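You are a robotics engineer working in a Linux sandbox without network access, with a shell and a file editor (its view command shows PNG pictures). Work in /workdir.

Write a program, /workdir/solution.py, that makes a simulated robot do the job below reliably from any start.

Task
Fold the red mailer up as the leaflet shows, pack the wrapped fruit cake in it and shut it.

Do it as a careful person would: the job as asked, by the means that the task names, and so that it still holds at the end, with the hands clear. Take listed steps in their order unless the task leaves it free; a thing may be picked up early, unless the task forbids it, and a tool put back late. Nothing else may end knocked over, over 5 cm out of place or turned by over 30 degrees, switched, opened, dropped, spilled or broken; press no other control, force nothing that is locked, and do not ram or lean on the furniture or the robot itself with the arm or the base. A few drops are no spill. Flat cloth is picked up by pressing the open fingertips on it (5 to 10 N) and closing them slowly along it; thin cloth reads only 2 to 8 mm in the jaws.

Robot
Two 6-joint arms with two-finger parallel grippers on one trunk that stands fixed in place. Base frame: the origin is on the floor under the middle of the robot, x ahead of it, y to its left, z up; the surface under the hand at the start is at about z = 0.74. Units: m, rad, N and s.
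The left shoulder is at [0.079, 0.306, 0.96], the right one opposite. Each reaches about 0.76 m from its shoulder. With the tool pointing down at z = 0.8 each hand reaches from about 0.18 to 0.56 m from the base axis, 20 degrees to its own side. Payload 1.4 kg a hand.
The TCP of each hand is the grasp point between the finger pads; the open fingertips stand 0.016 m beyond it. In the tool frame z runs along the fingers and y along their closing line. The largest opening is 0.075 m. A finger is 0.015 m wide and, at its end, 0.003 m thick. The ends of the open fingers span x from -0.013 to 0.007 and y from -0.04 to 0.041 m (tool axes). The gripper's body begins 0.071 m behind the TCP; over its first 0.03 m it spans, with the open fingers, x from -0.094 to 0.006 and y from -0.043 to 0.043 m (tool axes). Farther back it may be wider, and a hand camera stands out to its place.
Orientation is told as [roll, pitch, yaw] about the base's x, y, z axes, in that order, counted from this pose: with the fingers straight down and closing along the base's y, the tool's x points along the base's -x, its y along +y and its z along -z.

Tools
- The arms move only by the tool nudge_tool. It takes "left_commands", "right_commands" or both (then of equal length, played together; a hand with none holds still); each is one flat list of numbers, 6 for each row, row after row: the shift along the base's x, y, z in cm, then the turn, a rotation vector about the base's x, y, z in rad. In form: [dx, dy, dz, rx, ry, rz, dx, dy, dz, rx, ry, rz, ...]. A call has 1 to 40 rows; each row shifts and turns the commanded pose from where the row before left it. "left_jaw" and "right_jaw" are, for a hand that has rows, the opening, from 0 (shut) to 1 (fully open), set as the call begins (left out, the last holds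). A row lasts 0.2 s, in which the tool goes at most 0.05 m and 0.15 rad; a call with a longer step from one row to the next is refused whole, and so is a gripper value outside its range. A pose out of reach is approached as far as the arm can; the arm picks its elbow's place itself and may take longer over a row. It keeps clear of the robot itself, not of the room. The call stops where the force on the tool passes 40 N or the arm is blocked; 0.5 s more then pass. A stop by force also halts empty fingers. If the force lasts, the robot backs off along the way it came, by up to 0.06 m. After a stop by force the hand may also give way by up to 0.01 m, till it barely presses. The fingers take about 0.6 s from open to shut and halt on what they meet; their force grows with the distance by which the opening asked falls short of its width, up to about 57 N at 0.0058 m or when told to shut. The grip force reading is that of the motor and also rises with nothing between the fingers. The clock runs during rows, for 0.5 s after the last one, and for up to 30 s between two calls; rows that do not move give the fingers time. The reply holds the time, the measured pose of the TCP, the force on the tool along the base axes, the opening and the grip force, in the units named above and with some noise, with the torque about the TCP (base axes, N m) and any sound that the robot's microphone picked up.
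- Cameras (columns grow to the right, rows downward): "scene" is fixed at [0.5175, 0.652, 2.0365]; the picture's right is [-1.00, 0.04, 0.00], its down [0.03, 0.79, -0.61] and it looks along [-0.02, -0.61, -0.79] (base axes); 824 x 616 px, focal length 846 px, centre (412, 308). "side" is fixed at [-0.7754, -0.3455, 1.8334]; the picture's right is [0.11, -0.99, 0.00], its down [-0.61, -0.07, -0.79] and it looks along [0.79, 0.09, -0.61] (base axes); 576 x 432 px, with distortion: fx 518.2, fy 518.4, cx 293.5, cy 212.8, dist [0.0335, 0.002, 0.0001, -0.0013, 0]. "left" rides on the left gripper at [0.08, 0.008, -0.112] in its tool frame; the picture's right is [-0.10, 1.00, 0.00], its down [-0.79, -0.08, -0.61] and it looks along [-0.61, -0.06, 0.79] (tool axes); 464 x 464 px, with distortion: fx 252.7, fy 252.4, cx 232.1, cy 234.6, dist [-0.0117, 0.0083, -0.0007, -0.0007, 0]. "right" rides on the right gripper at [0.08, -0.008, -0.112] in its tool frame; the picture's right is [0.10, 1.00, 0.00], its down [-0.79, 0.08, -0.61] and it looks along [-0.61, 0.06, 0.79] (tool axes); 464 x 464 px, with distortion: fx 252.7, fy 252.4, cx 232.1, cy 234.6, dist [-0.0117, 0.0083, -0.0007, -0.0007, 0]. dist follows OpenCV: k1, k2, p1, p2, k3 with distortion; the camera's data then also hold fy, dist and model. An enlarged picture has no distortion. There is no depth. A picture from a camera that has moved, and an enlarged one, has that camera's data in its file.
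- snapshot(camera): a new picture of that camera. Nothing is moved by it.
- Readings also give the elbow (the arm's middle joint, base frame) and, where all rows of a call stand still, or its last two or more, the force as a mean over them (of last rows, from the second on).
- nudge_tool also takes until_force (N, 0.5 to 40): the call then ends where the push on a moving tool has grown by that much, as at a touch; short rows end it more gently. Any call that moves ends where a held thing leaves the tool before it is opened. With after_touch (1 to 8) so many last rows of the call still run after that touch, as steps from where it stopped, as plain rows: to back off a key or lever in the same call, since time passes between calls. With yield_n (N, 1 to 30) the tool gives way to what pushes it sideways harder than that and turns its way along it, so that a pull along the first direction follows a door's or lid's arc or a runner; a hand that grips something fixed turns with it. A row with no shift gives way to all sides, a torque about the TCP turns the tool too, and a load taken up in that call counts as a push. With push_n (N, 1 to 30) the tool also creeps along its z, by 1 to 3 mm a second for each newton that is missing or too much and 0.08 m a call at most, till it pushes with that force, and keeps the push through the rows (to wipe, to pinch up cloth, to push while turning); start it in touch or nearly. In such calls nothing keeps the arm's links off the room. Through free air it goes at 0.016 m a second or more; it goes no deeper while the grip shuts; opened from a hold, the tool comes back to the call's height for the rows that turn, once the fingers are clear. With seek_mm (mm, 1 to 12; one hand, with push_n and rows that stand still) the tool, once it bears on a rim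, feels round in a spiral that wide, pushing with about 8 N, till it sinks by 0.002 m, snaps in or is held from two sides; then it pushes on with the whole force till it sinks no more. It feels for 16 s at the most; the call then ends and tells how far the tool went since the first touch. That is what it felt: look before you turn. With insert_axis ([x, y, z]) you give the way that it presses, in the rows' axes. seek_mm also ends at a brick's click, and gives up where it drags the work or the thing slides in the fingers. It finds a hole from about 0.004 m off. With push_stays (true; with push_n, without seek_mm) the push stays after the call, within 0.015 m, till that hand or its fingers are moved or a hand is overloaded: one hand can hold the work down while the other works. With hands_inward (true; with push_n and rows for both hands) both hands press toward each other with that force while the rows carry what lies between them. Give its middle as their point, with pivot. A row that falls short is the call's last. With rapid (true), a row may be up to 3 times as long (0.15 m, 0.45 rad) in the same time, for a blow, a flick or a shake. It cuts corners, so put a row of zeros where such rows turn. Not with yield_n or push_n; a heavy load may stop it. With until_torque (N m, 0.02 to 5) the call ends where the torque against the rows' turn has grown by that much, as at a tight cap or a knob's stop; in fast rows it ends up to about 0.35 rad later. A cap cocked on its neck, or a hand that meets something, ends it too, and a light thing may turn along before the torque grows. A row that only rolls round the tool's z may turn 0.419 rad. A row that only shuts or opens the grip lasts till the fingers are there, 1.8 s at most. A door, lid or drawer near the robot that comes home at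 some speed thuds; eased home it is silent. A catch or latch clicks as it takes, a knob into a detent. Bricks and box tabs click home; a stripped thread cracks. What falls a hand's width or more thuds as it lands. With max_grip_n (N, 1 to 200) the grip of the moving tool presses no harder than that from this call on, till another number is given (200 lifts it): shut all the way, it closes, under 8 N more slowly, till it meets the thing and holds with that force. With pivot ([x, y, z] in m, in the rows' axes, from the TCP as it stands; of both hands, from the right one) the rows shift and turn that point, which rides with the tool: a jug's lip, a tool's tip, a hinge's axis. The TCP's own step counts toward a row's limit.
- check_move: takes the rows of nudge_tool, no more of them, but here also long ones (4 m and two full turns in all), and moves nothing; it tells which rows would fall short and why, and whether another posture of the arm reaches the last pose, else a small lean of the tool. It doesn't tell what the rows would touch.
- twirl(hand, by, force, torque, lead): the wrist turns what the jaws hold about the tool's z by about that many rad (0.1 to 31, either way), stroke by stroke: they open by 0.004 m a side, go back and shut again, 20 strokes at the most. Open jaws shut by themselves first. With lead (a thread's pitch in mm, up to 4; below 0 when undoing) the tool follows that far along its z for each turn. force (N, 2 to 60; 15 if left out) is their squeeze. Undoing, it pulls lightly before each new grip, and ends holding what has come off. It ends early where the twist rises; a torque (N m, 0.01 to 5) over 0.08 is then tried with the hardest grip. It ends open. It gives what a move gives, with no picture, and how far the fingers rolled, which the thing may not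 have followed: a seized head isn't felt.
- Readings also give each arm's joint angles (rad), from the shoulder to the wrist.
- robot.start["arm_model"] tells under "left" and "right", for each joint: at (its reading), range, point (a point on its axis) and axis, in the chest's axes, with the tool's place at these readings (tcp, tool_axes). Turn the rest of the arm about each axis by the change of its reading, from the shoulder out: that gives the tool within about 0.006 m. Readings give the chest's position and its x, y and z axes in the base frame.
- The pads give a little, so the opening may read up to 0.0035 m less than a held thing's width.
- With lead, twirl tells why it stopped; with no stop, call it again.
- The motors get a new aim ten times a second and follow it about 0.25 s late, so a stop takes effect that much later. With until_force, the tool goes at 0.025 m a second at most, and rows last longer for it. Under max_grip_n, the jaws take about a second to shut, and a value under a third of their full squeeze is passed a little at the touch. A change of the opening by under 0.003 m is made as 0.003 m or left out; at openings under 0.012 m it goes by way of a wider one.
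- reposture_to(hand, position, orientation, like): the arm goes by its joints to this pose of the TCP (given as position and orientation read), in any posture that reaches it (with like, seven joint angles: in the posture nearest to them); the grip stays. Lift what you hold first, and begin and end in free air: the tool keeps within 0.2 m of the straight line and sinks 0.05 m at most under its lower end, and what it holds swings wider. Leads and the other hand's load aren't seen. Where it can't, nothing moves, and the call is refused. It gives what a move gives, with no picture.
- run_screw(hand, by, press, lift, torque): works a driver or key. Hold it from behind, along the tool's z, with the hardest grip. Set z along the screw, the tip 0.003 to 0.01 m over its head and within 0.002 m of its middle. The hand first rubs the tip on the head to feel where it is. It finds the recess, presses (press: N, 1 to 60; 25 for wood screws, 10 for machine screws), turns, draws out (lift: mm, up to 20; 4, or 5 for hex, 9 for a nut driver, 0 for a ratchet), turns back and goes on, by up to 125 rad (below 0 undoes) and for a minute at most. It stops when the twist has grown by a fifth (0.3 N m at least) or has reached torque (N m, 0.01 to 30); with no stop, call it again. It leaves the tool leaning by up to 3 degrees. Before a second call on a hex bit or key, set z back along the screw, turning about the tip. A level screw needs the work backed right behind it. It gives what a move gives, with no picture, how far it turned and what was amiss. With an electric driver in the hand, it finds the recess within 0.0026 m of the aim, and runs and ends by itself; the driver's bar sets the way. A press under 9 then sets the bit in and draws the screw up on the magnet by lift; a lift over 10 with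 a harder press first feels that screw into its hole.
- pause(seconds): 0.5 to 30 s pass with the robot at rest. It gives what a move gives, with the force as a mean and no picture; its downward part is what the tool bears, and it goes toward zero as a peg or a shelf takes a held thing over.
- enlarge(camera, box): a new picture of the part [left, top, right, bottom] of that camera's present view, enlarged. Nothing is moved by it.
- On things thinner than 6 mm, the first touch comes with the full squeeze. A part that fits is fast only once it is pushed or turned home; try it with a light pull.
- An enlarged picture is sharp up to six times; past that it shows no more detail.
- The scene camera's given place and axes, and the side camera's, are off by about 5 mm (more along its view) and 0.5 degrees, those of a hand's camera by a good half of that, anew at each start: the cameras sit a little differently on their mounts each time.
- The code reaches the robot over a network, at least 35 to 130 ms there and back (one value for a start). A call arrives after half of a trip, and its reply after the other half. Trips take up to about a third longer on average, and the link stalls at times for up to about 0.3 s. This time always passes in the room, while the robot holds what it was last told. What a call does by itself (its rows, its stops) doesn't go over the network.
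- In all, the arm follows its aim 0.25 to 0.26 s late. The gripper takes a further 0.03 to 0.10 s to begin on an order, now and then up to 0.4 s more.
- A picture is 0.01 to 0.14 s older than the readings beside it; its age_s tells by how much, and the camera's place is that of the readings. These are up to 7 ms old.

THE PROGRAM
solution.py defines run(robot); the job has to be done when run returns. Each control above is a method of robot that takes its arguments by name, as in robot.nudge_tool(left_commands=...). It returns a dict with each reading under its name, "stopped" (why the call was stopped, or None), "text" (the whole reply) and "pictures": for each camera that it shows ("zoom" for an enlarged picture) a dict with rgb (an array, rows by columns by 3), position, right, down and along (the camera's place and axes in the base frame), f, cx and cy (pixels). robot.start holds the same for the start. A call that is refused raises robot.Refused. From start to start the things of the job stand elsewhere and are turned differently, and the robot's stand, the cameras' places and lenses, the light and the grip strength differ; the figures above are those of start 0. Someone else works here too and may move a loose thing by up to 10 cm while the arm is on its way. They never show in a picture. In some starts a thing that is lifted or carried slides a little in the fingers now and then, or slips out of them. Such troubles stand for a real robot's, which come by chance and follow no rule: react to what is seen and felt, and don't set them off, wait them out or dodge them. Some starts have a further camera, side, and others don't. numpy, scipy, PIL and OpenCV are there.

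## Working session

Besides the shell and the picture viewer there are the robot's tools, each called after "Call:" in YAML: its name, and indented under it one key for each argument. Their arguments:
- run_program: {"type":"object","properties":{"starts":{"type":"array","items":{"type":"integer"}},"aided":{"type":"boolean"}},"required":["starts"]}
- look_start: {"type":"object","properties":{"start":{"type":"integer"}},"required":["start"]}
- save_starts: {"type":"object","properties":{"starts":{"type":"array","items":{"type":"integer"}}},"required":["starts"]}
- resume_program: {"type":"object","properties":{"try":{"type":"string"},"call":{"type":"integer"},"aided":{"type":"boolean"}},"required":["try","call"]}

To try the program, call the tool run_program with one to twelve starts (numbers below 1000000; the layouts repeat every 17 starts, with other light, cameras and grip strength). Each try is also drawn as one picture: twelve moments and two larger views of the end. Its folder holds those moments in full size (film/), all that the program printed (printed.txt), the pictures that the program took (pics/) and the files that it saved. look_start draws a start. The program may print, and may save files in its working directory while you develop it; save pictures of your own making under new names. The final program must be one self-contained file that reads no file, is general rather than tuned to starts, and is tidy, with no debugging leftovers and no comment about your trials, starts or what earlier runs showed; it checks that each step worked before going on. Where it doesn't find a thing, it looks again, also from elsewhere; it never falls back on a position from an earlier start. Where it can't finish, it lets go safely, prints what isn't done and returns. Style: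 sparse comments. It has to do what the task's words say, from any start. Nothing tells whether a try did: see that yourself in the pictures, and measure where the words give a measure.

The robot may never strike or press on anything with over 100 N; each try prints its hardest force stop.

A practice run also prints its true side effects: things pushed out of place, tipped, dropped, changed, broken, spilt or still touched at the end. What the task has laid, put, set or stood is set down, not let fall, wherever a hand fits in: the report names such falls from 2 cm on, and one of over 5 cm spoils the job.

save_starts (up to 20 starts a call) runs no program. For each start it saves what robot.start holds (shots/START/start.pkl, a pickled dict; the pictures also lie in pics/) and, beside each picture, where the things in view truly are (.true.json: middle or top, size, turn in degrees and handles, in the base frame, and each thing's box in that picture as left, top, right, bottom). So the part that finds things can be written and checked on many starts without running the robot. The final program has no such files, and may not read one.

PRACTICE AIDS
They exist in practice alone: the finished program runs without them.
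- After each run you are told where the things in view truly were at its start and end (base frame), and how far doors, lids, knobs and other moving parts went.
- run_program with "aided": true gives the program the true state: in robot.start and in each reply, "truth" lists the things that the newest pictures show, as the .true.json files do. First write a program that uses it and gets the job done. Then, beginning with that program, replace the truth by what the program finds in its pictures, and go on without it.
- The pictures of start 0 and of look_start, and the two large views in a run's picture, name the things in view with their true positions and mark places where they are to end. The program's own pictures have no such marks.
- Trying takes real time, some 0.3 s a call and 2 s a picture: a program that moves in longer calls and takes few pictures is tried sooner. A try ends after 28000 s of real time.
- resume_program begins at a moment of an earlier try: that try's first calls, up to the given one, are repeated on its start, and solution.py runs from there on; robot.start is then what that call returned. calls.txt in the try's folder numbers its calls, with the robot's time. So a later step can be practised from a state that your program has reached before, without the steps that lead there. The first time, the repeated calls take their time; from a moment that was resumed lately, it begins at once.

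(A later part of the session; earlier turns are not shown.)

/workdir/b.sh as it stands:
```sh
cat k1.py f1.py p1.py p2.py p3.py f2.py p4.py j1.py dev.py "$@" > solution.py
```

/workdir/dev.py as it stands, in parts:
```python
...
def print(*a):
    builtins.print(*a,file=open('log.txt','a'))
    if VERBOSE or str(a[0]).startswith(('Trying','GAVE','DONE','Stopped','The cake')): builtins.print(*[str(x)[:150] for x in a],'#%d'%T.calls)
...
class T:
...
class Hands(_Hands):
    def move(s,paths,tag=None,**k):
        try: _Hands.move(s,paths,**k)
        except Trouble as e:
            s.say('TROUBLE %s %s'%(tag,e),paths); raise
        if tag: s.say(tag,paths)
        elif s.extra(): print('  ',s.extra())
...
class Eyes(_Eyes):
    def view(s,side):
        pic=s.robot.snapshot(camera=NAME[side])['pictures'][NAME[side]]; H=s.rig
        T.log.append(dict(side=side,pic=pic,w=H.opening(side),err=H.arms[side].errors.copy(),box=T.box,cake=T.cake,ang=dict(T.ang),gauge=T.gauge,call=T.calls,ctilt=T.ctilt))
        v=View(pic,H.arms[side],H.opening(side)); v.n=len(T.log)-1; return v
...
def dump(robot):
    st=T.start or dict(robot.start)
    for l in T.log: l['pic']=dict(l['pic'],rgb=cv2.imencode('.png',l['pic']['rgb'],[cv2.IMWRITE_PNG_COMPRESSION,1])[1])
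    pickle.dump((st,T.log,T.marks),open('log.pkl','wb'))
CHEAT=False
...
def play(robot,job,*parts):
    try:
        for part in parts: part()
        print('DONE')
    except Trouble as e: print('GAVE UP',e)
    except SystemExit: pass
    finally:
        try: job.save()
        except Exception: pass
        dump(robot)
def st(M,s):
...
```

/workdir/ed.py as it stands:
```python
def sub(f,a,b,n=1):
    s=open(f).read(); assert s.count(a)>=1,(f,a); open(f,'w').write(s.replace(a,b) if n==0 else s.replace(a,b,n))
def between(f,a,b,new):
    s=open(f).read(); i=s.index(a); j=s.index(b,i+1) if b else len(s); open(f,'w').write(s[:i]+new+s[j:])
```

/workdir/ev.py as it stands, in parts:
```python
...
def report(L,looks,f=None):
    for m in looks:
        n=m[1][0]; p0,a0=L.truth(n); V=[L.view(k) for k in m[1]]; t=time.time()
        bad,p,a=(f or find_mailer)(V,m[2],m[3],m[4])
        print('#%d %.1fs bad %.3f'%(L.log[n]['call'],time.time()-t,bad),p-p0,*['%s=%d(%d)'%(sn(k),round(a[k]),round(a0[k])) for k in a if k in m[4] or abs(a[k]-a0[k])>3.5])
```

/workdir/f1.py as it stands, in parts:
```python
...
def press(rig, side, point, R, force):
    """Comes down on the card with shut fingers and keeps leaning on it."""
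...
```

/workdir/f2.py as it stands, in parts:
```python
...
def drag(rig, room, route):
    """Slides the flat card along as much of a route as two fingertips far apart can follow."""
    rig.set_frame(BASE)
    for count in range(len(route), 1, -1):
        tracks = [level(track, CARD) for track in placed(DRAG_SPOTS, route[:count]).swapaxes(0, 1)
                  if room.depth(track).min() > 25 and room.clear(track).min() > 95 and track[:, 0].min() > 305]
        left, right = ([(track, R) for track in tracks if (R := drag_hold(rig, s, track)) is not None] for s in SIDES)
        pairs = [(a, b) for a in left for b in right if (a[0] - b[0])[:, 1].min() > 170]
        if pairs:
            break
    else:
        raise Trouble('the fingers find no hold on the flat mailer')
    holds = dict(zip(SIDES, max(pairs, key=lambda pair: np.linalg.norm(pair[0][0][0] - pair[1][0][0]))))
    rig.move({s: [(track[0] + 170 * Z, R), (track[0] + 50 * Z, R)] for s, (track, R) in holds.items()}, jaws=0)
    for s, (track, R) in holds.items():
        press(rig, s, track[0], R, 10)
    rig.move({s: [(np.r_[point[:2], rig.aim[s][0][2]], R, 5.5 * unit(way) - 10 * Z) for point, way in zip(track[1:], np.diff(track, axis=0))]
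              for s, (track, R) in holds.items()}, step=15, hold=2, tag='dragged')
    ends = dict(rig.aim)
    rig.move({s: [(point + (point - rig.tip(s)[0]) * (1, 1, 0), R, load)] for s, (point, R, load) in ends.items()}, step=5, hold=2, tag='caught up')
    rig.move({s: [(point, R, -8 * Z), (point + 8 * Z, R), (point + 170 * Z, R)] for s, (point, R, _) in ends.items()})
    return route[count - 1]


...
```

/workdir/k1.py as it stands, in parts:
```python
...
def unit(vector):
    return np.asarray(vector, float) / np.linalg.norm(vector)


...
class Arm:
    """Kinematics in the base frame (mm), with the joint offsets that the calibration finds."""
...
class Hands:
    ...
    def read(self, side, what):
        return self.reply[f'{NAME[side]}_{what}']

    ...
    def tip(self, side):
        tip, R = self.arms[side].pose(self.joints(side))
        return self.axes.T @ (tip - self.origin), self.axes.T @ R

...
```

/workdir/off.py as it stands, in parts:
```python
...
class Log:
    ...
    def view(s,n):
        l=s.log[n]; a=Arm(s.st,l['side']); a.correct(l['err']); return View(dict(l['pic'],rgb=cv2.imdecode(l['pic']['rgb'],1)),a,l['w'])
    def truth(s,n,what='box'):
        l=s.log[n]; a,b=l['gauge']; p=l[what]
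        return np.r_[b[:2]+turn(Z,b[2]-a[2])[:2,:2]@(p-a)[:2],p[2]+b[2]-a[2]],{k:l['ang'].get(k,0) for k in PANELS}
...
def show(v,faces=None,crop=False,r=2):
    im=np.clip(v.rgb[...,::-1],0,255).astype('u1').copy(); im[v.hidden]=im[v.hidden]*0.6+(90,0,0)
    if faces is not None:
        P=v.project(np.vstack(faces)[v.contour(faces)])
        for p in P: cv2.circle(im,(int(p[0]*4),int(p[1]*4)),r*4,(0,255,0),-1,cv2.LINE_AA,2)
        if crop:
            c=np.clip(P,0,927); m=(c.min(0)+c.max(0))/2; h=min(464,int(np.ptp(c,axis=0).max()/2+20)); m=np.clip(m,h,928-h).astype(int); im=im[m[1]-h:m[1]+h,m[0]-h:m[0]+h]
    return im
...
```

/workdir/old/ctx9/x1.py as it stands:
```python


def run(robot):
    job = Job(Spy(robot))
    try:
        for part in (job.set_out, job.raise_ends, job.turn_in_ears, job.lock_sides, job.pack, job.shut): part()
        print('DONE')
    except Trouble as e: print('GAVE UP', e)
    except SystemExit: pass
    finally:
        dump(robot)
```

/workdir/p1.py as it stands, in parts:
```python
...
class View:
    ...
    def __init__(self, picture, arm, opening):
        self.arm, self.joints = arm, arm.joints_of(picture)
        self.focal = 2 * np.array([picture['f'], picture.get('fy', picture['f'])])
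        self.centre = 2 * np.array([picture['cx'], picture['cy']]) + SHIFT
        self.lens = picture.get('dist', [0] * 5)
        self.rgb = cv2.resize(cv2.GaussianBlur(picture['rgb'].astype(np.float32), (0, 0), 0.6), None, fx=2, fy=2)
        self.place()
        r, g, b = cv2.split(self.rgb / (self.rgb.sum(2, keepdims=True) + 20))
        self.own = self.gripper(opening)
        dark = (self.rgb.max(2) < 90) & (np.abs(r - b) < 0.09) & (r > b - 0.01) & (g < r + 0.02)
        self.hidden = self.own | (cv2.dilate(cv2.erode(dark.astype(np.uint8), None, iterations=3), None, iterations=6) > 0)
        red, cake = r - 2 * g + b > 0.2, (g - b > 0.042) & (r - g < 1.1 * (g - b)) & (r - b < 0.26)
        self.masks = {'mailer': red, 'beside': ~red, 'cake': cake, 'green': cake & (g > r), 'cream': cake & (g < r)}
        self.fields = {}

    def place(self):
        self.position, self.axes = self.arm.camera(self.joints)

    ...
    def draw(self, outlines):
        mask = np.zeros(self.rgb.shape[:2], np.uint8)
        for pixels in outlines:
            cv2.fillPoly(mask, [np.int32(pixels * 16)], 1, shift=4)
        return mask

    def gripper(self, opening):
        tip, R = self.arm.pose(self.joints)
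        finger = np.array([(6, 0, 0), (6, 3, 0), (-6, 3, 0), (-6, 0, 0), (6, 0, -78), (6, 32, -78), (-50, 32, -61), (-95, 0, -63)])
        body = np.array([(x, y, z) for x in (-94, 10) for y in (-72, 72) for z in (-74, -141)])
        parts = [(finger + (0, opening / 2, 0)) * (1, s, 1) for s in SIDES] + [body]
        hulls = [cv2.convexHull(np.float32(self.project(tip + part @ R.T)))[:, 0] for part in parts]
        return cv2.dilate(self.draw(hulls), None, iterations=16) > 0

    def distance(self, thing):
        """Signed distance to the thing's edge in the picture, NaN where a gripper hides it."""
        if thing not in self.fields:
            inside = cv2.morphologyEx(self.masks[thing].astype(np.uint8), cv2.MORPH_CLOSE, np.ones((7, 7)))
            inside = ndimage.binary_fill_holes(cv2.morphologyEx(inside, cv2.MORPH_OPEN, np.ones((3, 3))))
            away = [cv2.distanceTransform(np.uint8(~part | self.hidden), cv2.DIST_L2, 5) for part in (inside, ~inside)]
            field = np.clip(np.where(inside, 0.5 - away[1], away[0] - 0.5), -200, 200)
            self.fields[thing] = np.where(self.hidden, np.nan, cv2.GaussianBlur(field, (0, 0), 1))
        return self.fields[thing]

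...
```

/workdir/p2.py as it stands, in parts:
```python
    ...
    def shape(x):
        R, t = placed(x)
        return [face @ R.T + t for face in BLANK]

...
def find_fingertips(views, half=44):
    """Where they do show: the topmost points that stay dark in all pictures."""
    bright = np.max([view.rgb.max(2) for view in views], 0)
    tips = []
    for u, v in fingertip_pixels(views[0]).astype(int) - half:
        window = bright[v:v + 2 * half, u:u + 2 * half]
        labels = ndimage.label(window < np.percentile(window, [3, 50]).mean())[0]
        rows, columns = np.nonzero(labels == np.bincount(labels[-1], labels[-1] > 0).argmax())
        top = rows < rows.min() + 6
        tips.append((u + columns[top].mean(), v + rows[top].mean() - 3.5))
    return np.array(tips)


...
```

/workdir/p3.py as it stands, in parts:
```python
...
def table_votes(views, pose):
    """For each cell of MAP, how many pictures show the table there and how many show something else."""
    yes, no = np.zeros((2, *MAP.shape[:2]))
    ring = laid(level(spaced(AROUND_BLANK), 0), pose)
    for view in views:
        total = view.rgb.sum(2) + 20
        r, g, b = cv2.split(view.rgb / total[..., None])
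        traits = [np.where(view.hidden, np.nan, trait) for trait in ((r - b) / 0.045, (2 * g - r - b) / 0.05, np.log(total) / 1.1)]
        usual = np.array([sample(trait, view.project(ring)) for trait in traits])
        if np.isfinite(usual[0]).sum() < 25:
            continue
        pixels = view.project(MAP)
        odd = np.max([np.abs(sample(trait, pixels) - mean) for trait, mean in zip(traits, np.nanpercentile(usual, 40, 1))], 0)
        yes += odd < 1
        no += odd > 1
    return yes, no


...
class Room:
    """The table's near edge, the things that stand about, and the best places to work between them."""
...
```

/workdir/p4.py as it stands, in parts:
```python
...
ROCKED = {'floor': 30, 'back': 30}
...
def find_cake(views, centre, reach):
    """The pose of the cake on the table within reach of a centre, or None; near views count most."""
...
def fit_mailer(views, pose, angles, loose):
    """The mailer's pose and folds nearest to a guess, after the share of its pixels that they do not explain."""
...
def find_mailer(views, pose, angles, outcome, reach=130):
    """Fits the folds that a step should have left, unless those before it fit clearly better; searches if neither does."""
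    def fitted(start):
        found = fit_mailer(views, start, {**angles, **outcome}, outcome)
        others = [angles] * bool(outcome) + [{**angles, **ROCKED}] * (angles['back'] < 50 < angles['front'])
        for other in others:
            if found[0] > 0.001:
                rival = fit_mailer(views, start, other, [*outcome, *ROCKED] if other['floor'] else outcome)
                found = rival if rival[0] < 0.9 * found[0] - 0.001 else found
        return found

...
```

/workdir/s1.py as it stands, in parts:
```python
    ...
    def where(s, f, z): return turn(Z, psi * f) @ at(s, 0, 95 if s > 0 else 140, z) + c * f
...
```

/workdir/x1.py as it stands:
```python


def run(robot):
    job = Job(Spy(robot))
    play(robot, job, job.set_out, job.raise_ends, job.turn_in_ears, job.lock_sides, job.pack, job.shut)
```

```bash
cd /workdir && dmesg 2>/dev/null | tail -3 | cut -c1-200; cat > e.py <<'E'
from ed import *
sub('p4.py','''        others = [angles] * bool(outcome) + [{**angles, **ROCKED}] * (angles['back'] < 50 < angles['front'])
        for other in others:
            if found[0] > 0.001:
                rival = fit_mailer(views, start, other, [*outcome, *ROCKED] if other['floor'] else outcome)
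''','''        for possible, changes in ((outcome, {}), (angles['back'] < 50 < angles['front'], ROCKED)):
            if possible and found[0] > 0.001:
                rival = fit_mailer(views, start, {**angles, **changes}, [*outcome, *changes])
''')
sub('f2.py','''    ends = dict(rig.aim)
    rig.move({s: [(point + (point - rig.tip(s)[0]) * (1, 1, 0), R, load)] for s, (point, R, load) in ends.items()}, step=5, hold=2, tag='caught up')
    rig.move({s: [(point, R, -8 * Z), (point + 8 * Z, R), (point + 170 * Z, R)] for s, (point, R, _) in ends.items()})
''','''    rig.move({s: [(point, R, -8 * Z), (point + 8 * Z, R), (point + 170 * Z, R)] for s, (point, R, _) in rig.aim.items()})
''')
sub('f2.py',"press(rig, s, track[0], R, 10)","press(rig, s, track[0], R, 12)")
sub('f2.py',"5.5 * unit(way) - 10 * Z","5.5 * unit(way) - 12 * Z")
between('p1.py',"        self.rgb = cv2.resize","    def place(self)",'''        self.picture = picture['rgb']
        self.place()
        rgb = self.colours()
        r, g, b = cv2.split(rgb / (rgb.sum(2, keepdims=True) + 20))
        dark = (rgb.max(2) < 90) & (np.abs(r - b) < 0.09) & (r > b - 0.01) & (g < r + 0.02)
        self.hidden = self.gripper(opening) | (cv2.dilate(cv2.erode(dark.astype(np.uint8), None, iterations=3), None, iterations=6) > 0)
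        red, cake = r - 2 * g + b > 0.2, (g - b > 0.042) & (r - g < 1.1 * (g - b)) & (r - b < 0.26)
        self.masks = {'mailer': red, 'beside': ~red, 'cake': cake, 'green': cake & (g > r), 'cream': cake & (g < r)}
        self.fields = {}

    def colours(self):
        return cv2.resize(cv2.GaussianBlur(self.picture.astype(np.float32), (0, 0), 0.6), None, fx=2, fy=2)

''')
sub('p1.py',"mask = np.zeros(self.rgb.shape[:2], np.uint8)","mask = np.zeros(2 * np.array(self.picture.shape[:2]), np.uint8)")
sub('p1.py',"field = np.clip(np.where(inside, 0.5 - away[1], away[0] - 0.5), -200, 200)\n            self.fields[thing] = np.where(self.hidden, np.nan, cv2.GaussianBlur(field, (0, 0), 1))",
 "field = np.clip(np.where(inside, 0.5 - away[1], away[0] - 0.5), -200, 200)\n            self.fields = {thing: np.where(self.hidden, np.nan, cv2.GaussianBlur(field, (0, 0), 1))}")
sub('p2.py',"np.max([view.rgb.max(2) for view in views], 0)","np.max([view.colours().max(2) for view in views], 0)")
sub('p3.py',"        total = view.rgb.sum(2) + 20\n        r, g, b = cv2.split(view.rgb / total[..., None])","        rgb = view.colours()\n        total = rgb.sum(2) + 20\n        r, g, b = cv2.split(rgb / total[..., None])")
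sub('off.py',"v.rgb[...,::-1]","v.colours()[...,::-1]")
sub('dev.py',"T.log.append(dict(side=side,pic=pic,","T.log.append(dict(side=side,pic=dict(pic,rgb=cv2.imencode('.png',pic['rgb'],[cv2.IMWRITE_PNG_COMPRESSION,1])[1]),")
sub('dev.py',"    for l in T.log: l['pic']=dict(l['pic'],rgb=cv2.imencode('.png',l['pic']['rgb'],[cv2.IMWRITE_PNG_COMPRESSION,1])[1])\n","    import resource; print('memory',resource.getrusage(0).ru_maxrss//1000)\n")
sub('dev.py',"    except SystemExit: pass\n","    except SystemExit: pass\n    except Exception:\n        import traceback; print('GAVE UP crash',traceback.format_exc().split('\\n')[-2]); print(traceback.format_exc())\n")
E
python3 e.py; cat > t33.py <<'E'
exec(open('ev.py').read())
import resource
L=Log('076_start11')
for l in L.log:
    e=l['err']; a=Arm(L.st,l['side']); e[12:15]=a.gaze.T@e[12:15]*3/(2.5,2.5,5)
def f(V,p,a,o): return find_mailer(V,p,{**a,'floor':0},o)
report(L,[m for m in L.looks if 190<L.log[m[1][0]]['call']<275],f)
print(resource.getrusage(0).ru_maxrss//1000)
import tracemalloc; tracemalloc.start()
V=[L.view(n) for n in range(14)]; print(tracemalloc.get_traced_memory())
p=find_cake(V,(550,0,0),(300,500)); print(p,tracemalloc.get_traced_memory())
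y,n=table_votes(V,L.truth(13)[0]); print(tracemalloc.get_traced_memory())
r=Room(y,n,L.truth(13)[0],p); print(tracemalloc.get_traced_memory())
E
python3 t33.py
```

```text
#196 1.5s bad 0.004 [ 0.8 -1.4 -0.2] fr=89(87) Lfe=2(-13) Rfe=1(-13)
#210 1.5s bad 0.003 [ 0.4 -0.8 -0.8] Lfe=3(-13) Rfe=1(-13)
#232 2.2s bad 0.000 [-6.7 -0.4 -1. ] fl=28(0) fr=79(81) ba=26(28) Lfe=3(-13) Rfe=-2(-13)
#243 1.5s bad 0.001 [-0.1 -0.6 -0.2] fr=78(82) Lfe=-4(-13) Rfe=0(-13)
#265 0.8s bad 0.000 [ 0.6 -0.7 -0.4] fr=73(72) ba=27(29) Lfe=-5(-13) Lo=-3(1) Rfe=-4(-13) Ro=-3(0)
257
(81450112, 110731388)
[634.6 214.  -49.5] (109085366, 123762895)
(110320993, 166989391)
(111067043, 291136161)
```

```bash
cd /workdir && sh b.sh x1.py; rm -rf runs/00* runs/01* runs/02*/pics runs/03*/pics
```

```text
(no output)
```

Call:
run_program:
  starts: [0,4,7,11,12,13]
  aided: true

```text
start 0: the program ran to its end; ended at 1142 s after 619 calls; force stops 0; side effects: none; picture: runs/078_start0/film.png
truly, at the start (base frame, m): red mailer middle [0.43, -0.214, 0.741], turned -108.0 degrees; wrapped fruit cake middle [0.595, 0.074, 0.759], turned 165.0 degrees; red mailer inside top [0.434, -0.215, 0.743], turned -108.0 degrees; red mailer front wall middle [0.342, -0.185, 0.741], turned to 0.0 degrees (shut 90.0, open 0.0); red mailer right front ear middle [0.302, -0.311, 0.741], turned to -0.0 degrees (shut 90.0, open 0.0); red mailer right outer wall middle [0.387, -0.347, 0.741], turned to 0.0 degrees (shut 90.0, open 0.0); red mailer right wall top middle [0.376, -0.38, 0.741], turned to 0.0 degrees (shut 90.0, open 0.0); red mailer right inner wall middle [0.365, -0.413, 0.741], turned to 0.0 degrees (shut 90.0, open 0.0); red mailer left front ear middle [0.384,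 -0.06, 0.741], turned to -0.0 degrees (shut 90.0, open 0.0); red mailer back wall middle [0.519, -0.243, 0.741], turned to -0.0 degrees (shut 90.0, open 0.0); red mailer right back ear middle [0.476, -0.368, 0.741], turned to 0.0 degrees (shut 90.0, open 0.0); red mailer left outer wall middle [0.474, -0.081, 0.741], turned to 0.0 degrees (shut 90.0, open 0.0); red mailer left wall top middle [0.485, -0.048, 0.741], turned to 0.0 degrees (shut 90.0, open 0.0); red mailer left back ear middle [0.559, -0.117, 0.741], turned to 0.0 degrees (shut 90.0, open 0.0); red mailer left inner wall middle [0.495, -0.015, 0.741], turned to 0.0 degrees (shut 90.0, open 0.0); red mailer lid middle [0.606, -0.271, 0.741], turned to -0.0 degrees (shut 90.0, open 0.0)
truly, at the end (base frame, m): red mailer middle [0.399, -0.066, 0.741], turned -88.0 degrees; wrapped fruit cake middle [0.401, -0.056, 0.762], turned 91.0 degrees; red mailer inside top [0.403, -0.066, 0.743], turned -88.0 degrees; red mailer right wall top middle [0.402, -0.171, 0.804], turned to 92.1 degrees (shut 90.0, open 0.0); red mailer left wall top middle [0.396, 0.039, 0.805], turned to 85.8 degrees (shut 90.0, open 0.0); red mailer right outer wall middle [0.402, -0.174, 0.773], turned to 89.6 degrees (shut 90.0, open 0.0); red mailer right lid wing middle [0.402, -0.162, 0.779], turned to 92.6 degrees (shut 90.0, open 0.0); red mailer left lid wing middle [0.396, 0.032, 0.779], turned to 89.0 degrees (shut 90.0, open 0.0); red mailer left outer wall middle [0.395, 0.043, 0.773], turned to 89.6 degrees (shut 90.0, open 0.0); red mailer right back ear middle [0.436, -0.17, 0.771], turned to 89.6 degrees (shut 90.0, open 0.0); red mailer right inner wall middle [0.402, -0.167, 0.773], turned to 87.2 degrees (shut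 90.0, open 0.0); red mailer left inner wall middle [0.396, 0.036, 0.774], turned to 93.5 degrees (shut 90.0, open 0.0); red mailer left back ear middle [0.429, 0.04, 0.771], turned to 89.6 degrees (shut 90.0, open 0.0); red mailer right front ear middle [0.368, -0.172, 0.772], turned to 89.5 degrees (shut 90.0, open 0.0); red mailer left front ear middle [0.361, 0.038, 0.772], turned to 89.5 degrees (shut 90.0, open 0.0); red mailer lid middle [0.399, -0.066, 0.803], turned to 91.0 degrees (shut 90.0, open 0.0)
truly, parts that move: red mailer front wall turns from 90 (shut) to 0 (open) degrees: 0 at the start, 0 to 138.4 on the way, 89.6 at the end; red mailer right front ear turns from 90 (shut) to 0 (open) degrees: -0 at the start, -7.8 to 156.7 on the way, 89.5 at the end; red mailer right outer wall turns from 90 (shut) to 0 (open) degrees: 0 at the start, -0.2 to 90.4 on the way, 89.6 at the end; red mailer right wall top turns from 90 (shut) to 0 (open) degrees: 0 at the start, -0.6 to 99 on the way, 92.1 at the end; red mailer right inner wall turns from 90 (shut) to 0 (open) degrees: 0 at the start, 0 to 110.2 on the way, 87.2 at the end; red mailer left front ear turns from 90 (shut) to 0 (open) degrees: -0 at the start, -7.8 to 149.9 on the way, 89.5 at the end; red mailer back wall turns from 90 (shut) to 0 (open) degrees: -0 at the start, -0.1 to 148.5 on the way, 90.8 at the end; red mailer right back ear turns from 90 (shut) to 0 (open) degrees: 0 at the start, -29.7 to 152 on the way, 89.6 at the end
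DONE #619

start 4: the program ran to its end; ended at 1322 s after 703 calls; force stops 0; side effects: none; picture: runs/078_start4/film.png
truly, at the start (base frame, m): red mailer middle [0.393, -0.225, 0.741], turned -137.0 degrees; wrapped fruit cake middle [0.688, -0.159, 0.759], turned 73.0 degrees; red mailer inside top [0.395, -0.228, 0.743], turned -137.0 degrees; red mailer right back ear middle [0.358, -0.383, 0.741], turned to 0.0 degrees (shut 90.0, open 0.0); red mailer right outer wall middle [0.29, -0.321, 0.741], turned to 0.0 degrees (shut 90.0, open 0.0); red mailer right wall top middle [0.265, -0.344, 0.741], turned to 0.0 degrees (shut 90.0, open 0.0); red mailer back wall middle [0.456, -0.294, 0.741], turned to -0.0 degrees (shut 90.0, open 0.0); red mailer right inner wall middle [0.239, -0.368, 0.741], turned to 0.0 degrees (shut 90.0, open 0.0); red mailer right front ear middle [0.233, -0.248, 0.741], turned to -0.0 degrees (shut 90.0, open 0.0); red mailer right lid wing middle [0.431, -0.443, 0.741], turned to 0.0 degrees (shut 90.0, open 0.0); red mailer front wall middle [0.33, -0.157, 0.741], turned to 0.0 degrees (shut 90.0, open 0.0); red mailer lid middle [0.518, -0.36, 0.741], turned to -0.0 degrees (shut 90.0, open 0.0); red mailer left back ear middle [0.552, -0.202, 0.741], turned to 0.0 degrees (shut 90.0, open 0.0); red mailer left outer wall middle [0.495, -0.13, 0.741], turned to 0.0 degrees (shut 90.0, open 0.0); red mailer tuck flap middle [0.578, -0.425, 0.741], turned to -0.0 degrees (shut 90.0, open 0.0); red mailer left lid wing middle [0.607, -0.279, 0.741], turned to 0.0 degrees (shut 90.0, open 0.0)
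truly, at the end (base frame, m): red mailer middle [0.417, -0.112, 0.741], turned -87.0 degrees; wrapped fruit cake middle [0.42, -0.098, 0.762], turned -87.0 degrees; red mailer inside top [0.421, -0.112, 0.743], turned -87.0 degrees; red mailer right wall top middle [0.422, -0.217, 0.804], turned to 92.3 degrees (shut 90.0, open 0.0); red mailer left wall top middle [0.413, -0.007, 0.805], turned to 89.1 degrees (shut 90.0, open 0.0); red mailer right lid wing middle [0.422, -0.208, 0.779], turned to 92.2 degrees (shut 90.0, open 0.0); red mailer right outer wall middle [0.422, -0.221, 0.773], turned to 89.6 degrees (shut 90.0, open 0.0); red mailer left lid wing middle [0.413, -0.015, 0.779], turned to 89.0 degrees (shut 90.0, open 0.0); red mailer left outer wall middle [0.413, -0.004, 0.773], turned to 89.6 degrees (shut 90.0, open 0.0); red mailer right back ear middle [0.456, -0.216, 0.771], turned to 89.6 degrees (shut 90.0, open 0.0); red mailer right inner wall middle [0.422, -0.214, 0.773], turned to 87.0 degrees (shut 90.0, open 0.0); red mailer left back ear middle [0.446, -0.006, 0.771], turned to 89.6 degrees (shut 90.0, open 0.0); red mailer left inner wall middle [0.413, -0.011, 0.774], turned to 90.2 degrees (shut 90.0, open 0.0); red mailer left front ear middle [0.378, -0.009, 0.772], turned to 89.5 degrees (shut 90.0, open 0.0); red mailer lid middle [0.418, -0.112, 0.803], turned to 90.9 degrees (shut 90.0, open 0.0); red mailer back wall middle [0.478, -0.11, 0.773], turned to 90.8 degrees (shut 90.0, open 0.0)
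truly, parts that move: red mailer right back ear turns from 90 (shut) to 0 (open) degrees: 0 at the start, -30 to 153 on the way, 89.6 at the end; red mailer right outer wall turns from 90 (shut) to 0 (open) degrees: 0 at the start, -0.2 to 90.4 on the way, 89.6 at the end; red mailer right wall top turns from 90 (shut) to 0 (open) degrees: 0 at the start, -0.7 to 99.3 on the way, 92.3 at the end; red mailer back wall turns from 90 (shut) to 0 (open) degrees: -0 at the start, -0 to 148.6 on the way, 90.8 at the end; red mailer right inner wall turns from 90 (shut) to 0 (open) degrees: 0 at the start, 0 to 110.9 on the way, 87 at the end; red mailer right front ear turns from 90 (shut) to 0 (open) degrees: -0 at the start, -19.4 to 157.8 on the way, 89.5 at the end; red mailer right lid wing turns from 90 (shut) to 0 (open) degrees: 0 at the start, -0.6 to 155.6 on the way, 92.2 at the end; red mailer front wall turns from 90 (shut) to 0 (open) degrees: 0 at the start, 0 to 143.4 on the way, 89.6 at the end
DONE #703

start 7: the program ran to its end; ended at 506 s after 326 calls; force stops 0; side effects: none; picture: runs/078_start7/film.png
truly, at the start (base frame, m): red mailer middle [0.331, -0.106, 0.741], turned -167.0 degrees; wrapped fruit cake middle [0.541, 0.062, 0.759], turned 173.0 degrees; red mailer inside top [0.332, -0.109, 0.743], turned -167.0 degrees; red mailer back wall middle [0.352, -0.196, 0.741], turned to -0.0 degrees (shut 90.0, open 0.0); red mailer right back ear middle [0.222, -0.224, 0.741], turned to 0.0 degrees (shut 90.0, open 0.0); red mailer right outer wall middle [0.194, -0.137, 0.741], turned to 0.0 degrees (shut 90.0, open 0.0); red mailer right wall top middle [0.16, -0.145, 0.741], turned to 0.0 degrees (shut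 90.0, open 0.0); red mailer lid middle [0.372, -0.285, 0.741], turned to -0.0 degrees (shut 90.0, open 0.0); red mailer front wall middle [0.31, -0.015, 0.741], turned to 0.0 degrees (shut 90.0, open 0.0); red mailer right lid wing middle [0.255, -0.313, 0.741], turned to 0.0 degrees (shut 90.0, open 0.0); red mailer right front ear middle [0.181, -0.046, 0.741], turned to -0.0 degrees (shut 90.0, open 0.0); red mailer right inner wall middle [0.127, -0.152, 0.741], turned to 0.0 degrees (shut 90.0, open 0.0); red mailer left back ear middle [0.48, -0.165, 0.741], turned to 0.0 degrees (shut 90.0, open 0.0); red mailer left outer wall middle [0.467, -0.074, 0.741], turned to 0.0 degrees (shut 90.0, open 0.0); red mailer left lid wing middle [0.49, -0.259, 0.741], turned to 0.0 degrees (shut 90.0, open 0.0); red mailer tuck flap middle [0.392, -0.371, 0.741], turned to -0.0 degrees (shut 90.0, open 0.0)
truly, at the end (base frame, m): red mailer middle [0.331, -0.106, 0.741], turned -167.0 degrees; wrapped fruit cake middle [0.656, -0.234, 0.759], turned -173.0 degrees; red mailer inside top [0.332, -0.109, 0.743], turned -167.0 degrees; red mailer lid middle [0.372, -0.285, 0.741], turned to -0.0 degrees (shut 90.0, open 0.0); red mailer left front ear middle [0.439, 0.013, 0.741], turned to -0.0 degrees (shut 90.0, open 0.0); red mailer tuck flap middle [0.392, -0.371, 0.741], turned to -0.0 degrees (shut 90.0, open 0.0); red mailer back wall middle [0.352, -0.196, 0.741], turned to -0.0 degrees (shut 90.0, open 0.0); red mailer right lid wing middle [0.255, -0.313, 0.741], turned to 0.0 degrees (shut 90.0, open 0.0); red mailer left lid wing middle [0.49, -0.259, 0.741], turned to 0.0 degrees (shut 90.0, open 0.0); red mailer front wall middle [0.31, -0.015, 0.741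], turned to 0.0 degrees (shut 90.0, open 0.0); red mailer left outer wall middle [0.467, -0.074, 0.741], turned to 0.0 degrees (shut 90.0, open 0.0); red mailer left wall top middle [0.501, -0.066, 0.741], turned to 0.0 degrees (shut 90.0, open 0.0); red mailer right back ear middle [0.222, -0.224, 0.741], turned to 0.0 degrees (shut 90.0, open 0.0); red mailer left inner wall middle [0.535, -0.059, 0.741], turned to 0.0 degrees (shut 90.0, open 0.0); red mailer left back ear middle [0.48, -0.165, 0.741], turned to 0.0 degrees (shut 90.0, open 0.0); red mailer right outer wall middle [0.194, -0.137, 0.741], turned to 0.0 degrees (shut 90.0, open 0.0)
truly, parts that move: red mailer back wall turns from 90 (shut) to 0 (open) degrees: -0 at the start, -0 to -0 on the way, -0 at the end; red mailer right back ear turns from 90 (shut) to 0 (open) degrees: 0 at the start, 0 to 0 on the way, 0 at the end; red mailer right outer wall turns from 90 (shut) to 0 (open) degrees: 0 at the start, 0 to 0 on the way, 0 at the end; red mailer right wall top turns from 90 (shut) to 0 (open) degrees: 0 at the start, 0 to 0 on the way, 0 at the end; red mailer lid turns from 90 (shut) to 0 (open) degrees: -0 at the start, -0 to -0 on the way, -0 at the end; red mailer front wall turns from 90 (shut) to 0 (open) degrees: 0 at the start, 0 to 0 on the way, 0 at the end; red mailer right lid wing turns from 90 (shut) to 0 (open) degrees: 0 at the start, 0 to 0 on the way, 0 at the end; red mailer right front ear turns from 90 (shut) to 0 (open) degrees: -0 at the start, -0 to -0 on the way, -0 at the end
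Trying again: the cake was not where it had been #42
Trying again: the cake was not where it had been #67
Trying again: the cake was not where it had been #117
Trying again: the cake was not where it had been #190
Trying again: the cake was not where it had been #238
GAVE UP the mailer and the cake could not be put in place #326

start 11: the program ran to its end; ended at 1085 s after 617 calls; force stops 1, the hardest at 40 N; side effects: none; picture: runs/078_start11/film.png
truly, at the start (base frame, m): red mailer middle [0.434, -0.155, 0.741], turned -118.0 degrees; wrapped fruit cake middle [0.615, 0.187, 0.759], turned 133.0 degrees; red mailer inside top [0.437, -0.157, 0.743], turned -118.0 degrees; red mailer right front ear middle [0.291, -0.23, 0.741], turned to -0.0 degrees (shut 90.0, open 0.0); red mailer right outer wall middle [0.369, -0.279, 0.741], turned to 0.0 degrees (shut 90.0, open 0.0); red mailer right wall top middle [0.353, -0.31, 0.741], turned to 0.0 degrees (shut 90.0, open 0.0); red mailer front wall middle [0.352, -0.112, 0.741], turned to 0.0 degrees (shut 90.0, open 0.0); red mailer right inner wall middle [0.337, -0.341, 0.741], turned to 0.0 degrees (shut 90.0, open 0.0); egg box middle [0.43, 0.6, 0.895], turned -90.0 degrees; red mailer right back ear middle [0.454, -0.315, 0.741], turned to 0.0 degrees (shut 90.0, open 0.0); red mailer back wall middle [0.516, -0.198, 0.741], turned to -0.0 degrees (shut 90.0, open 0.0); red mailer left front ear middle [0.414, 0.005, 0.741], turned to -0.0 degrees (shut 90.0, open 0.0); red mailer left outer wall middle [0.499, -0.031, 0.741], turned to 0.0 degrees (shut 90.0, open 0.0); red mailer right lid wing middle [0.542, -0.348, 0.741], turned to 0.0 degrees (shut 90.0, open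 0.0); red mailer lid middle [0.597, -0.241, 0.741], turned to -0.0 degrees (shut 90.0, open 0.0); red mailer left back ear middle [0.576, -0.08, 0.741], turned to 0.0 degrees (shut 90.0, open 0.0)
truly, at the end (base frame, m): red mailer middle [0.4, 0.002, 0.741], turned -85.0 degrees; wrapped fruit cake middle [0.625, 0.09, 0.759], turned 160.0 degrees; red mailer inside top [0.404, 0.003, 0.743], turned -85.0 degrees; red mailer left lid wing middle [0.495, 0.132, 0.857], turned to 0.2 degrees (shut 90.0, open 0.0); red mailer right lid wing middle [0.517, -0.108, 0.857], turned to 1.0 degrees (shut 90.0, open 0.0); red mailer tuck flap middle [0.537, 0.015, 0.938], turned to 0.1 degrees (shut 90.0, open 0.0); red mailer left back ear middle [0.437, 0.112, 0.78], turned to 88.5 degrees (shut 90.0, open 0.0); red mailer right back ear middle [0.457, -0.099, 0.78], turned to 87.7 degrees (shut 90.0, open 0.0); red mailer lid middle [0.506, 0.012, 0.856], turned to -0.0 degrees (shut 90.0, open 0.0); red mailer left front ear middle [0.32, 0.099, 0.781], turned to 93.3 degrees (shut 90.0, open 0.0); red mailer right front ear middle [0.339, -0.106, 0.781], turned to 95.2 degrees (shut 90.0, open 0.0); red mailer left wall top middle [0.384, 0.176, 0.742], turned to -0.2 degrees (shut 90.0, open 0.0); red mailer left inner wall middle [0.381, 0.211, 0.742], turned to 0.2 degrees (shut 90.0, open 0.0); red mailer left outer wall middle [0.387, 0.142, 0.742], turned to 0.0 degrees (shut 90.0, open 0.0); red mailer right wall top middle [0.416, -0.172, 0.742], turned to -0.1 degrees (shut 90.0, open 0.0); red mailer right inner wall middle [0.42, -0.206, 0.742], turned to 0.1 degrees (shut 90.0, open 0.0)
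truly, parts that move: red mailer right front ear turns from 90 (shut) to 0 (open) degrees: -0 at the start, -27.9 to 159.6 on the way, 95.2 at the end; red mailer right outer wall turns from 90 (shut) to 0 (open) degrees: 0 at the start, -1.4 to 10.9 on the way, 0 at the end; red mailer right wall top turns from 90 (shut) to 0 (open) degrees: 0 at the start, -0.5 to 1.1 on the way, -0.1 at the end; red mailer front wall turns from 90 (shut) to 0 (open) degrees: 0 at the start, -0.1 to 146.8 on the way, 34.7 at the end; red mailer right inner wall turns from 90 (shut) to 0 (open) degrees: 0 at the start, 0 to 1 on the way, 0.1 at the end; red mailer right back ear turns from 90 (shut) to 0 (open) degrees: 0 at the start, -28.9 to 147.8 on the way, 87.7 at the end; red mailer back wall turns from 90 (shut) to 0 (open) degrees: -0 at the start, -0 to 148.3 on the way, 68.9 at the end; red mailer left front ear turns from 90 (shut) to 0 (open) degrees: -0 at the start, -27.9 to 156.5 on the way, 93.3 at the end
Trying again: stopped in row 2 (right hand): the force on the tool passed its limit at 40 N (the readings are from after the stop); the commanded pose #174
Trying again: an arm fell short of its aim #550
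Trying again: an arm fell short of its aim #567
Trying again: an arm fell short of its aim #584
Trying again: an arm fell short of its aim #601
GAVE UP a side wall would not stay folded #617

start 12: the program ran to its end; ended at 1344 s after 750 calls; force stops 0; side effects: none; picture: runs/078_start12/film.png
truly, at the start (base frame, m): red mailer middle [0.383, 0.039, 0.741], turned -141.0 degrees; wrapped fruit cake middle [0.694, 0.006, 0.759], turned -96.0 degrees; red mailer inside top [0.386, 0.036, 0.743], turned -141.0 degrees; red mailer right back ear middle [0.337, -0.115, 0.741], turned to 0.0 degrees (shut 90.0, open 0.0); red mailer right outer wall middle [0.274, -0.048, 0.741], turned to 0.0 degrees (shut 90.0, open 0.0); red mailer right wall top middle [0.247, -0.07, 0.741], turned to 0.0 degrees (shut 90.0, open 0.0); red mailer right inner wall middle [0.22, -0.092, 0.741], turned to 0.0 degrees (shut 90.0, open 0.0); red mailer right lid wing middle [0.405, -0.181, 0.741], turned to 0.0 degrees (shut 90.0, open 0.0); red mailer back wall middle [0.441, -0.034, 0.741], turned to -0.0 degrees (shut 90.0, open 0.0); red mailer right front ear middle [0.223, 0.028, 0.741], turned to -0.0 degrees (shut 90.0, open 0.0); red mailer front wall middle [0.325, 0.112, 0.741], turned to 0.0 degrees (shut 90.0, open 0.0); red mailer lid middle [0.498, -0.105, 0.741], turned to -0.0 degrees (shut 90.0, open 0.0); red mailer left front ear middle [0.429, 0.193, 0.741], turned to -0.0 degrees (shut 90.0, open 0.0); red mailer tuck flap middle [0.553, -0.174, 0.741], turned to -0.0 degrees (shut 90.0, open 0.0); red mailer left outer wall middle [0.493, 0.126, 0.741], turned to 0.0 degrees (shut 90.0, open 0.0); red mailer left back ear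 middle [0.544, 0.05, 0.741], turned to 0.0 degrees (shut 90.0, open 0.0)
truly, at the end (base frame, m): red mailer middle [0.435, 0.059, 0.741], turned -95.0 degrees; wrapped fruit cake middle [0.438, 0.055, 0.762], turned 86.0 degrees; red mailer inside top [0.439, 0.058, 0.743], turned -95.0 degrees; red mailer right wall top middle [0.426, -0.046, 0.804], turned to 92.9 degrees (shut 90.0, open 0.0); red mailer left wall top middle [0.444, 0.164, 0.804], turned to 92.3 degrees (shut 90.0, open 0.0); red mailer left lid wing middle [0.444, 0.156, 0.779], turned to 89.0 degrees (shut 90.0, open 0.0); red mailer right outer wall middle [0.425, -0.049, 0.773], turned to 89.6 degrees (shut 90.0, open 0.0); red mailer right lid wing middle [0.427, -0.037, 0.779], turned to 91.2 degrees (shut 90.0, open 0.0); red mailer left outer wall middle [0.444, 0.167, 0.773], turned to 89.6 degrees (shut 90.0, open 0.0); red mailer right inner wall middle [0.426, -0.042, 0.773], turned to 86.4 degrees (shut 90.0, open 0.0); red mailer right back ear middle [0.459, -0.049, 0.771], turned to 89.6 degrees (shut 90.0, open 0.0); red mailer left inner wall middle [0.444, 0.16, 0.773], turned to 87.0 degrees (shut 90.0, open 0.0); red mailer left back ear middle [0.477, 0.161, 0.771], turned to 89.6 degrees (shut 90.0, open 0.0); red mailer left front ear middle [0.41, 0.166, 0.772], turned to 89.5 degrees (shut 90.0, open 0.0); red mailer right front ear middle [0.392, -0.043, 0.772], turned to 89.5 degrees (shut 90.0, open 0.0); red mailer lid middle [0.435, 0.059, 0.802], turned to 91.0 degrees (shut 90.0, open 0.0)
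truly, parts that move: red mailer right back ear turns from 90 (shut) to 0 (open) degrees: 0 at the start, -32.6 to 156.8 on the way, 89.6 at the end; red mailer right outer wall turns from 90 (shut) to 0 (open) degrees: 0 at the start, -0.2 to 90.4 on the way, 89.6 at the end; red mailer right wall top turns from 90 (shut) to 0 (open) degrees: 0 at the start, -0.6 to 99 on the way, 92.9 at the end; red mailer right inner wall turns from 90 (shut) to 0 (open) degrees: 0 at the start, 0 to 110.1 on the way, 86.4 at the end; red mailer right lid wing turns from 90 (shut) to 0 (open) degrees: 0 at the start, -0.5 to 153.8 on the way, 91.2 at the end; red mailer back wall turns from 90 (shut) to 0 (open) degrees: -0 at the start, -0 to 149.2 on the way, 90.9 at the end; red mailer right front ear turns from 90 (shut) to 0 (open) degrees: -0 at the start, -7.2 to 157.9 on the way, 89.5 at the end; red mailer front wall turns from 90 (shut) to 0 (open) degrees: 0 at the start, 0 to 138.3 on the way, 89.5 at the end
Trying again: stopped in row 7 (left hand): the held thing left the tool; the commanded pose is now the measured one #118
DONE #750

start 13: the program ran to its end; ended at 1268 s after 694 calls; force stops 0; side effects: none; picture: runs/078_start13/film.png
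truly, at the start (base frame, m): red mailer middle [0.45, -0.054, 0.741], turned -165.0 degrees; wrapped fruit cake middle [0.561, 0.253, 0.759], turned -61.0 degrees; red mailer inside top [0.451, -0.057, 0.743], turned -165.0 degrees; leaflet middle [0.385, -0.599, 0.873], turned -144.0 degrees; red mailer right lid wing middle [0.383, -0.264, 0.741], turned to 0.0 degrees (shut 90.0, open 0.0); red mailer tuck flap middle [0.522, -0.316, 0.741], turned to -0.0 degrees (shut 90.0, open 0.0); red mailer right back ear middle [0.347, -0.177, 0.741], turned to 0.0 degrees (shut 90.0, open 0.0); red mailer lid middle [0.499, -0.232, 0.741], turned to -0.0 degrees (shut 90.0, open 0.0)
truly, at the end (base frame, m): red mailer middle [0.394, 0.039, 0.741], turned -92.0 degrees; wrapped fruit cake middle [0.395, 0.045, 0.762], turned -92.0 degrees; red mailer inside top [0.398, 0.039, 0.743], turned -92.0 degrees; red mailer right wall top middle [0.39, -0.066, 0.804], turned to 93.2 degrees (shut 90.0, open 0.0); red mailer left wall top middle [0.397, 0.144, 0.804], turned to 92.6 degrees (shut 90.0, open 0.0); red mailer right outer wall middle [0.39, -0.07, 0.773], turned to 89.6 degrees (shut 90.0, open 0.0); red mailer right lid wing middle [0.391, -0.057, 0.779], turned to 93.5 degrees (shut 90.0, open 0.0); red mailer right back ear middle [0.424, -0.067, 0.771], turned to 89.6 degrees (shut 90.0, open 0.0); red mailer right inner wall middle [0.39, -0.063, 0.773], turned to 86.1 degrees (shut 90.0, open 0.0); red mailer left lid wing middle [0.397, 0.136, 0.779], turned to 89.0 degrees (shut 90.0, open 0.0); red mailer left outer wall middle [0.397, 0.147, 0.773], turned to 89.6 degrees (shut 90.0, open 0.0); red mailer right front ear middle [0.356, -0.065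, 0.772], turned to 89.5 degrees (shut 90.0, open 0.0); red mailer left back ear middle [0.431, 0.143, 0.771], turned to 89.6 degrees (shut 90.0, open 0.0); red mailer left inner wall middle [0.397, 0.14, 0.773], turned to 86.7 degrees (shut 90.0, open 0.0); red mailer left front ear middle [0.363, 0.145, 0.772], turned to 89.5 degrees (shut 90.0, open 0.0); red mailer lid middle [0.394, 0.039, 0.803], turned to 91.0 degrees (shut 90.0, open 0.0)
truly, parts that move: red mailer right lid wing turns from 90 (shut) to 0 (open) degrees: 0 at the start, -0.4 to 158 on the way, 93.5 at the end; red mailer tuck flap turns from 90 (shut) to 0 (open) degrees: -0 at the start, -0 to 111.1 on the way, 88.6 at the end; red mailer right back ear turns from 90 (shut) to 0 (open) degrees: 0 at the start, -35.5 to 150.4 on the way, 89.6 at the end; red mailer lid turns from 90 (shut) to 0 (open) degrees: -0 at the start, -27.9 to 91 on the way, 91 at the end; red mailer right outer wall turns from 90 (shut) to 0 (open) degrees: 0 at the start, -0.2 to 90.4 on the way, 89.6 at the end; red mailer right wall top turns from 90 (shut) to 0 (open) degrees: 0 at the start, -0.6 to 98.9 on the way, 93.2 at the end; red mailer right inner wall turns from 90 (shut) to 0 (open) degrees: 0 at the start, -0.6 to 110.7 on the way, 86.1 at the end; red mailer back wall turns from 90 (shut) to 0 (open) degrees: -0 at the start, -0 to 149.9 on the way, 90.9 at the end
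Trying again: the cake was not where it had been #523
DONE #694
```

```bash
cd /workdir; head -60 runs/078_start7/log.txt | cut -c1-170
```

```text
cal 3/6 [332.1 -95.1 -76.8] true [ 331. -106.  -77.] rms 0.44
cal 6/11 [331.1 -98.7 -77.0] true [ 331. -106.  -77.] rms 0.72
   cake [542 68 -7][0.3 -1.1 0.5]
room -45.0 94 [356 63 -30] [392 -24 0] [392 -24 0]
> park_cake #30 t49
   cake [546 68 -7][5.2 -1.2 -0.0]
   cake None
   cake [540 72 -10][-1.1 3.2 -2.8]
Trying again: the cake was not where it had been
look #57 bad 0.001 [332 -100 -77] err [0.5 -1.2 0.1]
   cake [541 67 -8][0.1 -2.1 -0.9]
> park_cake #57 t84
   cake None
   cake [541 72 -10][-0.3 2.3 -3.0]
Trying again: the cake was not where it had been
look #82 bad 0.000 [332 -100 -77] err [0.4 -1.3 0.2]
   cake [541 67 -9][0.1 -2.5 -1.8]
> park_cake #82 t119
   cake [547 67 -8][5.3 -2.5 -0.6]
   cake [547 68 -8][6.1 -1.0 -1.2]
   shifted r[157 -275 34] e[0 -1 2] F[3 1 -4] w55.3 box[-190 -196 -69]/0 cake[151 -276 -164]/1
   left cake r[128 -282 110] e[0 0 0] F[3 0 0] w75.0 cake[148 -277 -165]/0
look #107 bad 0.000 [332 -100 -77] err [0.4 -1.4 0.2] Rr=-5(0)
   cake [654 -223 7][0.4 3.9 0.5]
> park_cake #107 t163
   cake None
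   cake [654 -226 8][-0.1 1.3 1.3]
Trying again: the cake was not where it had been
look #132 bad 0.000 [332 -100 -77] err [0.5 -1.4 0.2] Rr=-6(0) Ri=-6(0)
   cake [654 -225 9][0.3 1.6 2.5]
> park_cake #132 t196
   cake [657 -225 9][3.3 2.1 1.6]
   shifted r[5 -3 33] e[-1 0 1] F[-2 -1 -2] w55.3 cake[0 -3 177]/0
   left cake r[-21 -1 110] e[-1 0 0] F[2 0 -1] w75.0 cake[-2 -3 177]/0
look #155 bad 0.001 [332 -100 -77] err [0.6 -1.6 0.2] Rr=-7(0) Ri=-7(0)
   cake [657 -226 7][0.6 1.3 1.5]
> park_cake #155 t236
   cake [659 -229 6][3.2 -0.8 -0.2]
   cake [661 -229 6][4.6 -1.4 -0.2]
   shifted r[4 2 35] e[0 -1 3] F[-4 0 -3] w55.0 cake[-1 2 -179]/0
   left cake r[-23 2 110] e[0 0 0] F[1 -1 0] w75.0 cake[-4 2 -179]/0
look #180 bad 0.000 [332 -100 -77] err [0.4 -1.5 0.1] Rr=-7(0) Ri=-7(0)
   cake [656 -225 8][0.4 2.7 0.6]
> park_cake #180 t277
   cake None
   cake [656 -227 8][0.1 1.1 1.0]
Trying again: the cake was not where it had been
look #205 bad 0.001 [331 -100 -77] err [0.2 -1.7 0.2] Rr=-8(0) Ri=-8(0)
   cake [656 -226 8][0.4 1.5 1.3]
> park_cake #205 t312
   cake [660 -228 7][4.0 0.2 -0.4]
   shifted r[3 1 35] e[-1 -1 3] F[-2 0 -3] w55.0 cake[-1 0 -180]/0
   left cake r[-22 0 110] e[0 -1 0] F[3 1 0] w75.0 cake[-4 0 -180]/0
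look #228 bad 0.001 [332 -100 -77] err [0.4 -1.7 0.2] Rr=-8(0) Ri=-9(0) Rw=-5(0)
   cake [657 -226 7][0.7 1.6 0.5]
> park_cake #228 t352
   cake None
   cake [656 -227 8][0.1 0.8 0.9]
Trying again: the cake was not where it had been
look #253 bad 0.001 [331 -100 -77] err [0.3 -1.7 0.2] Rr=-9(0) Ri=-9(0) Rw=-6(0)
```

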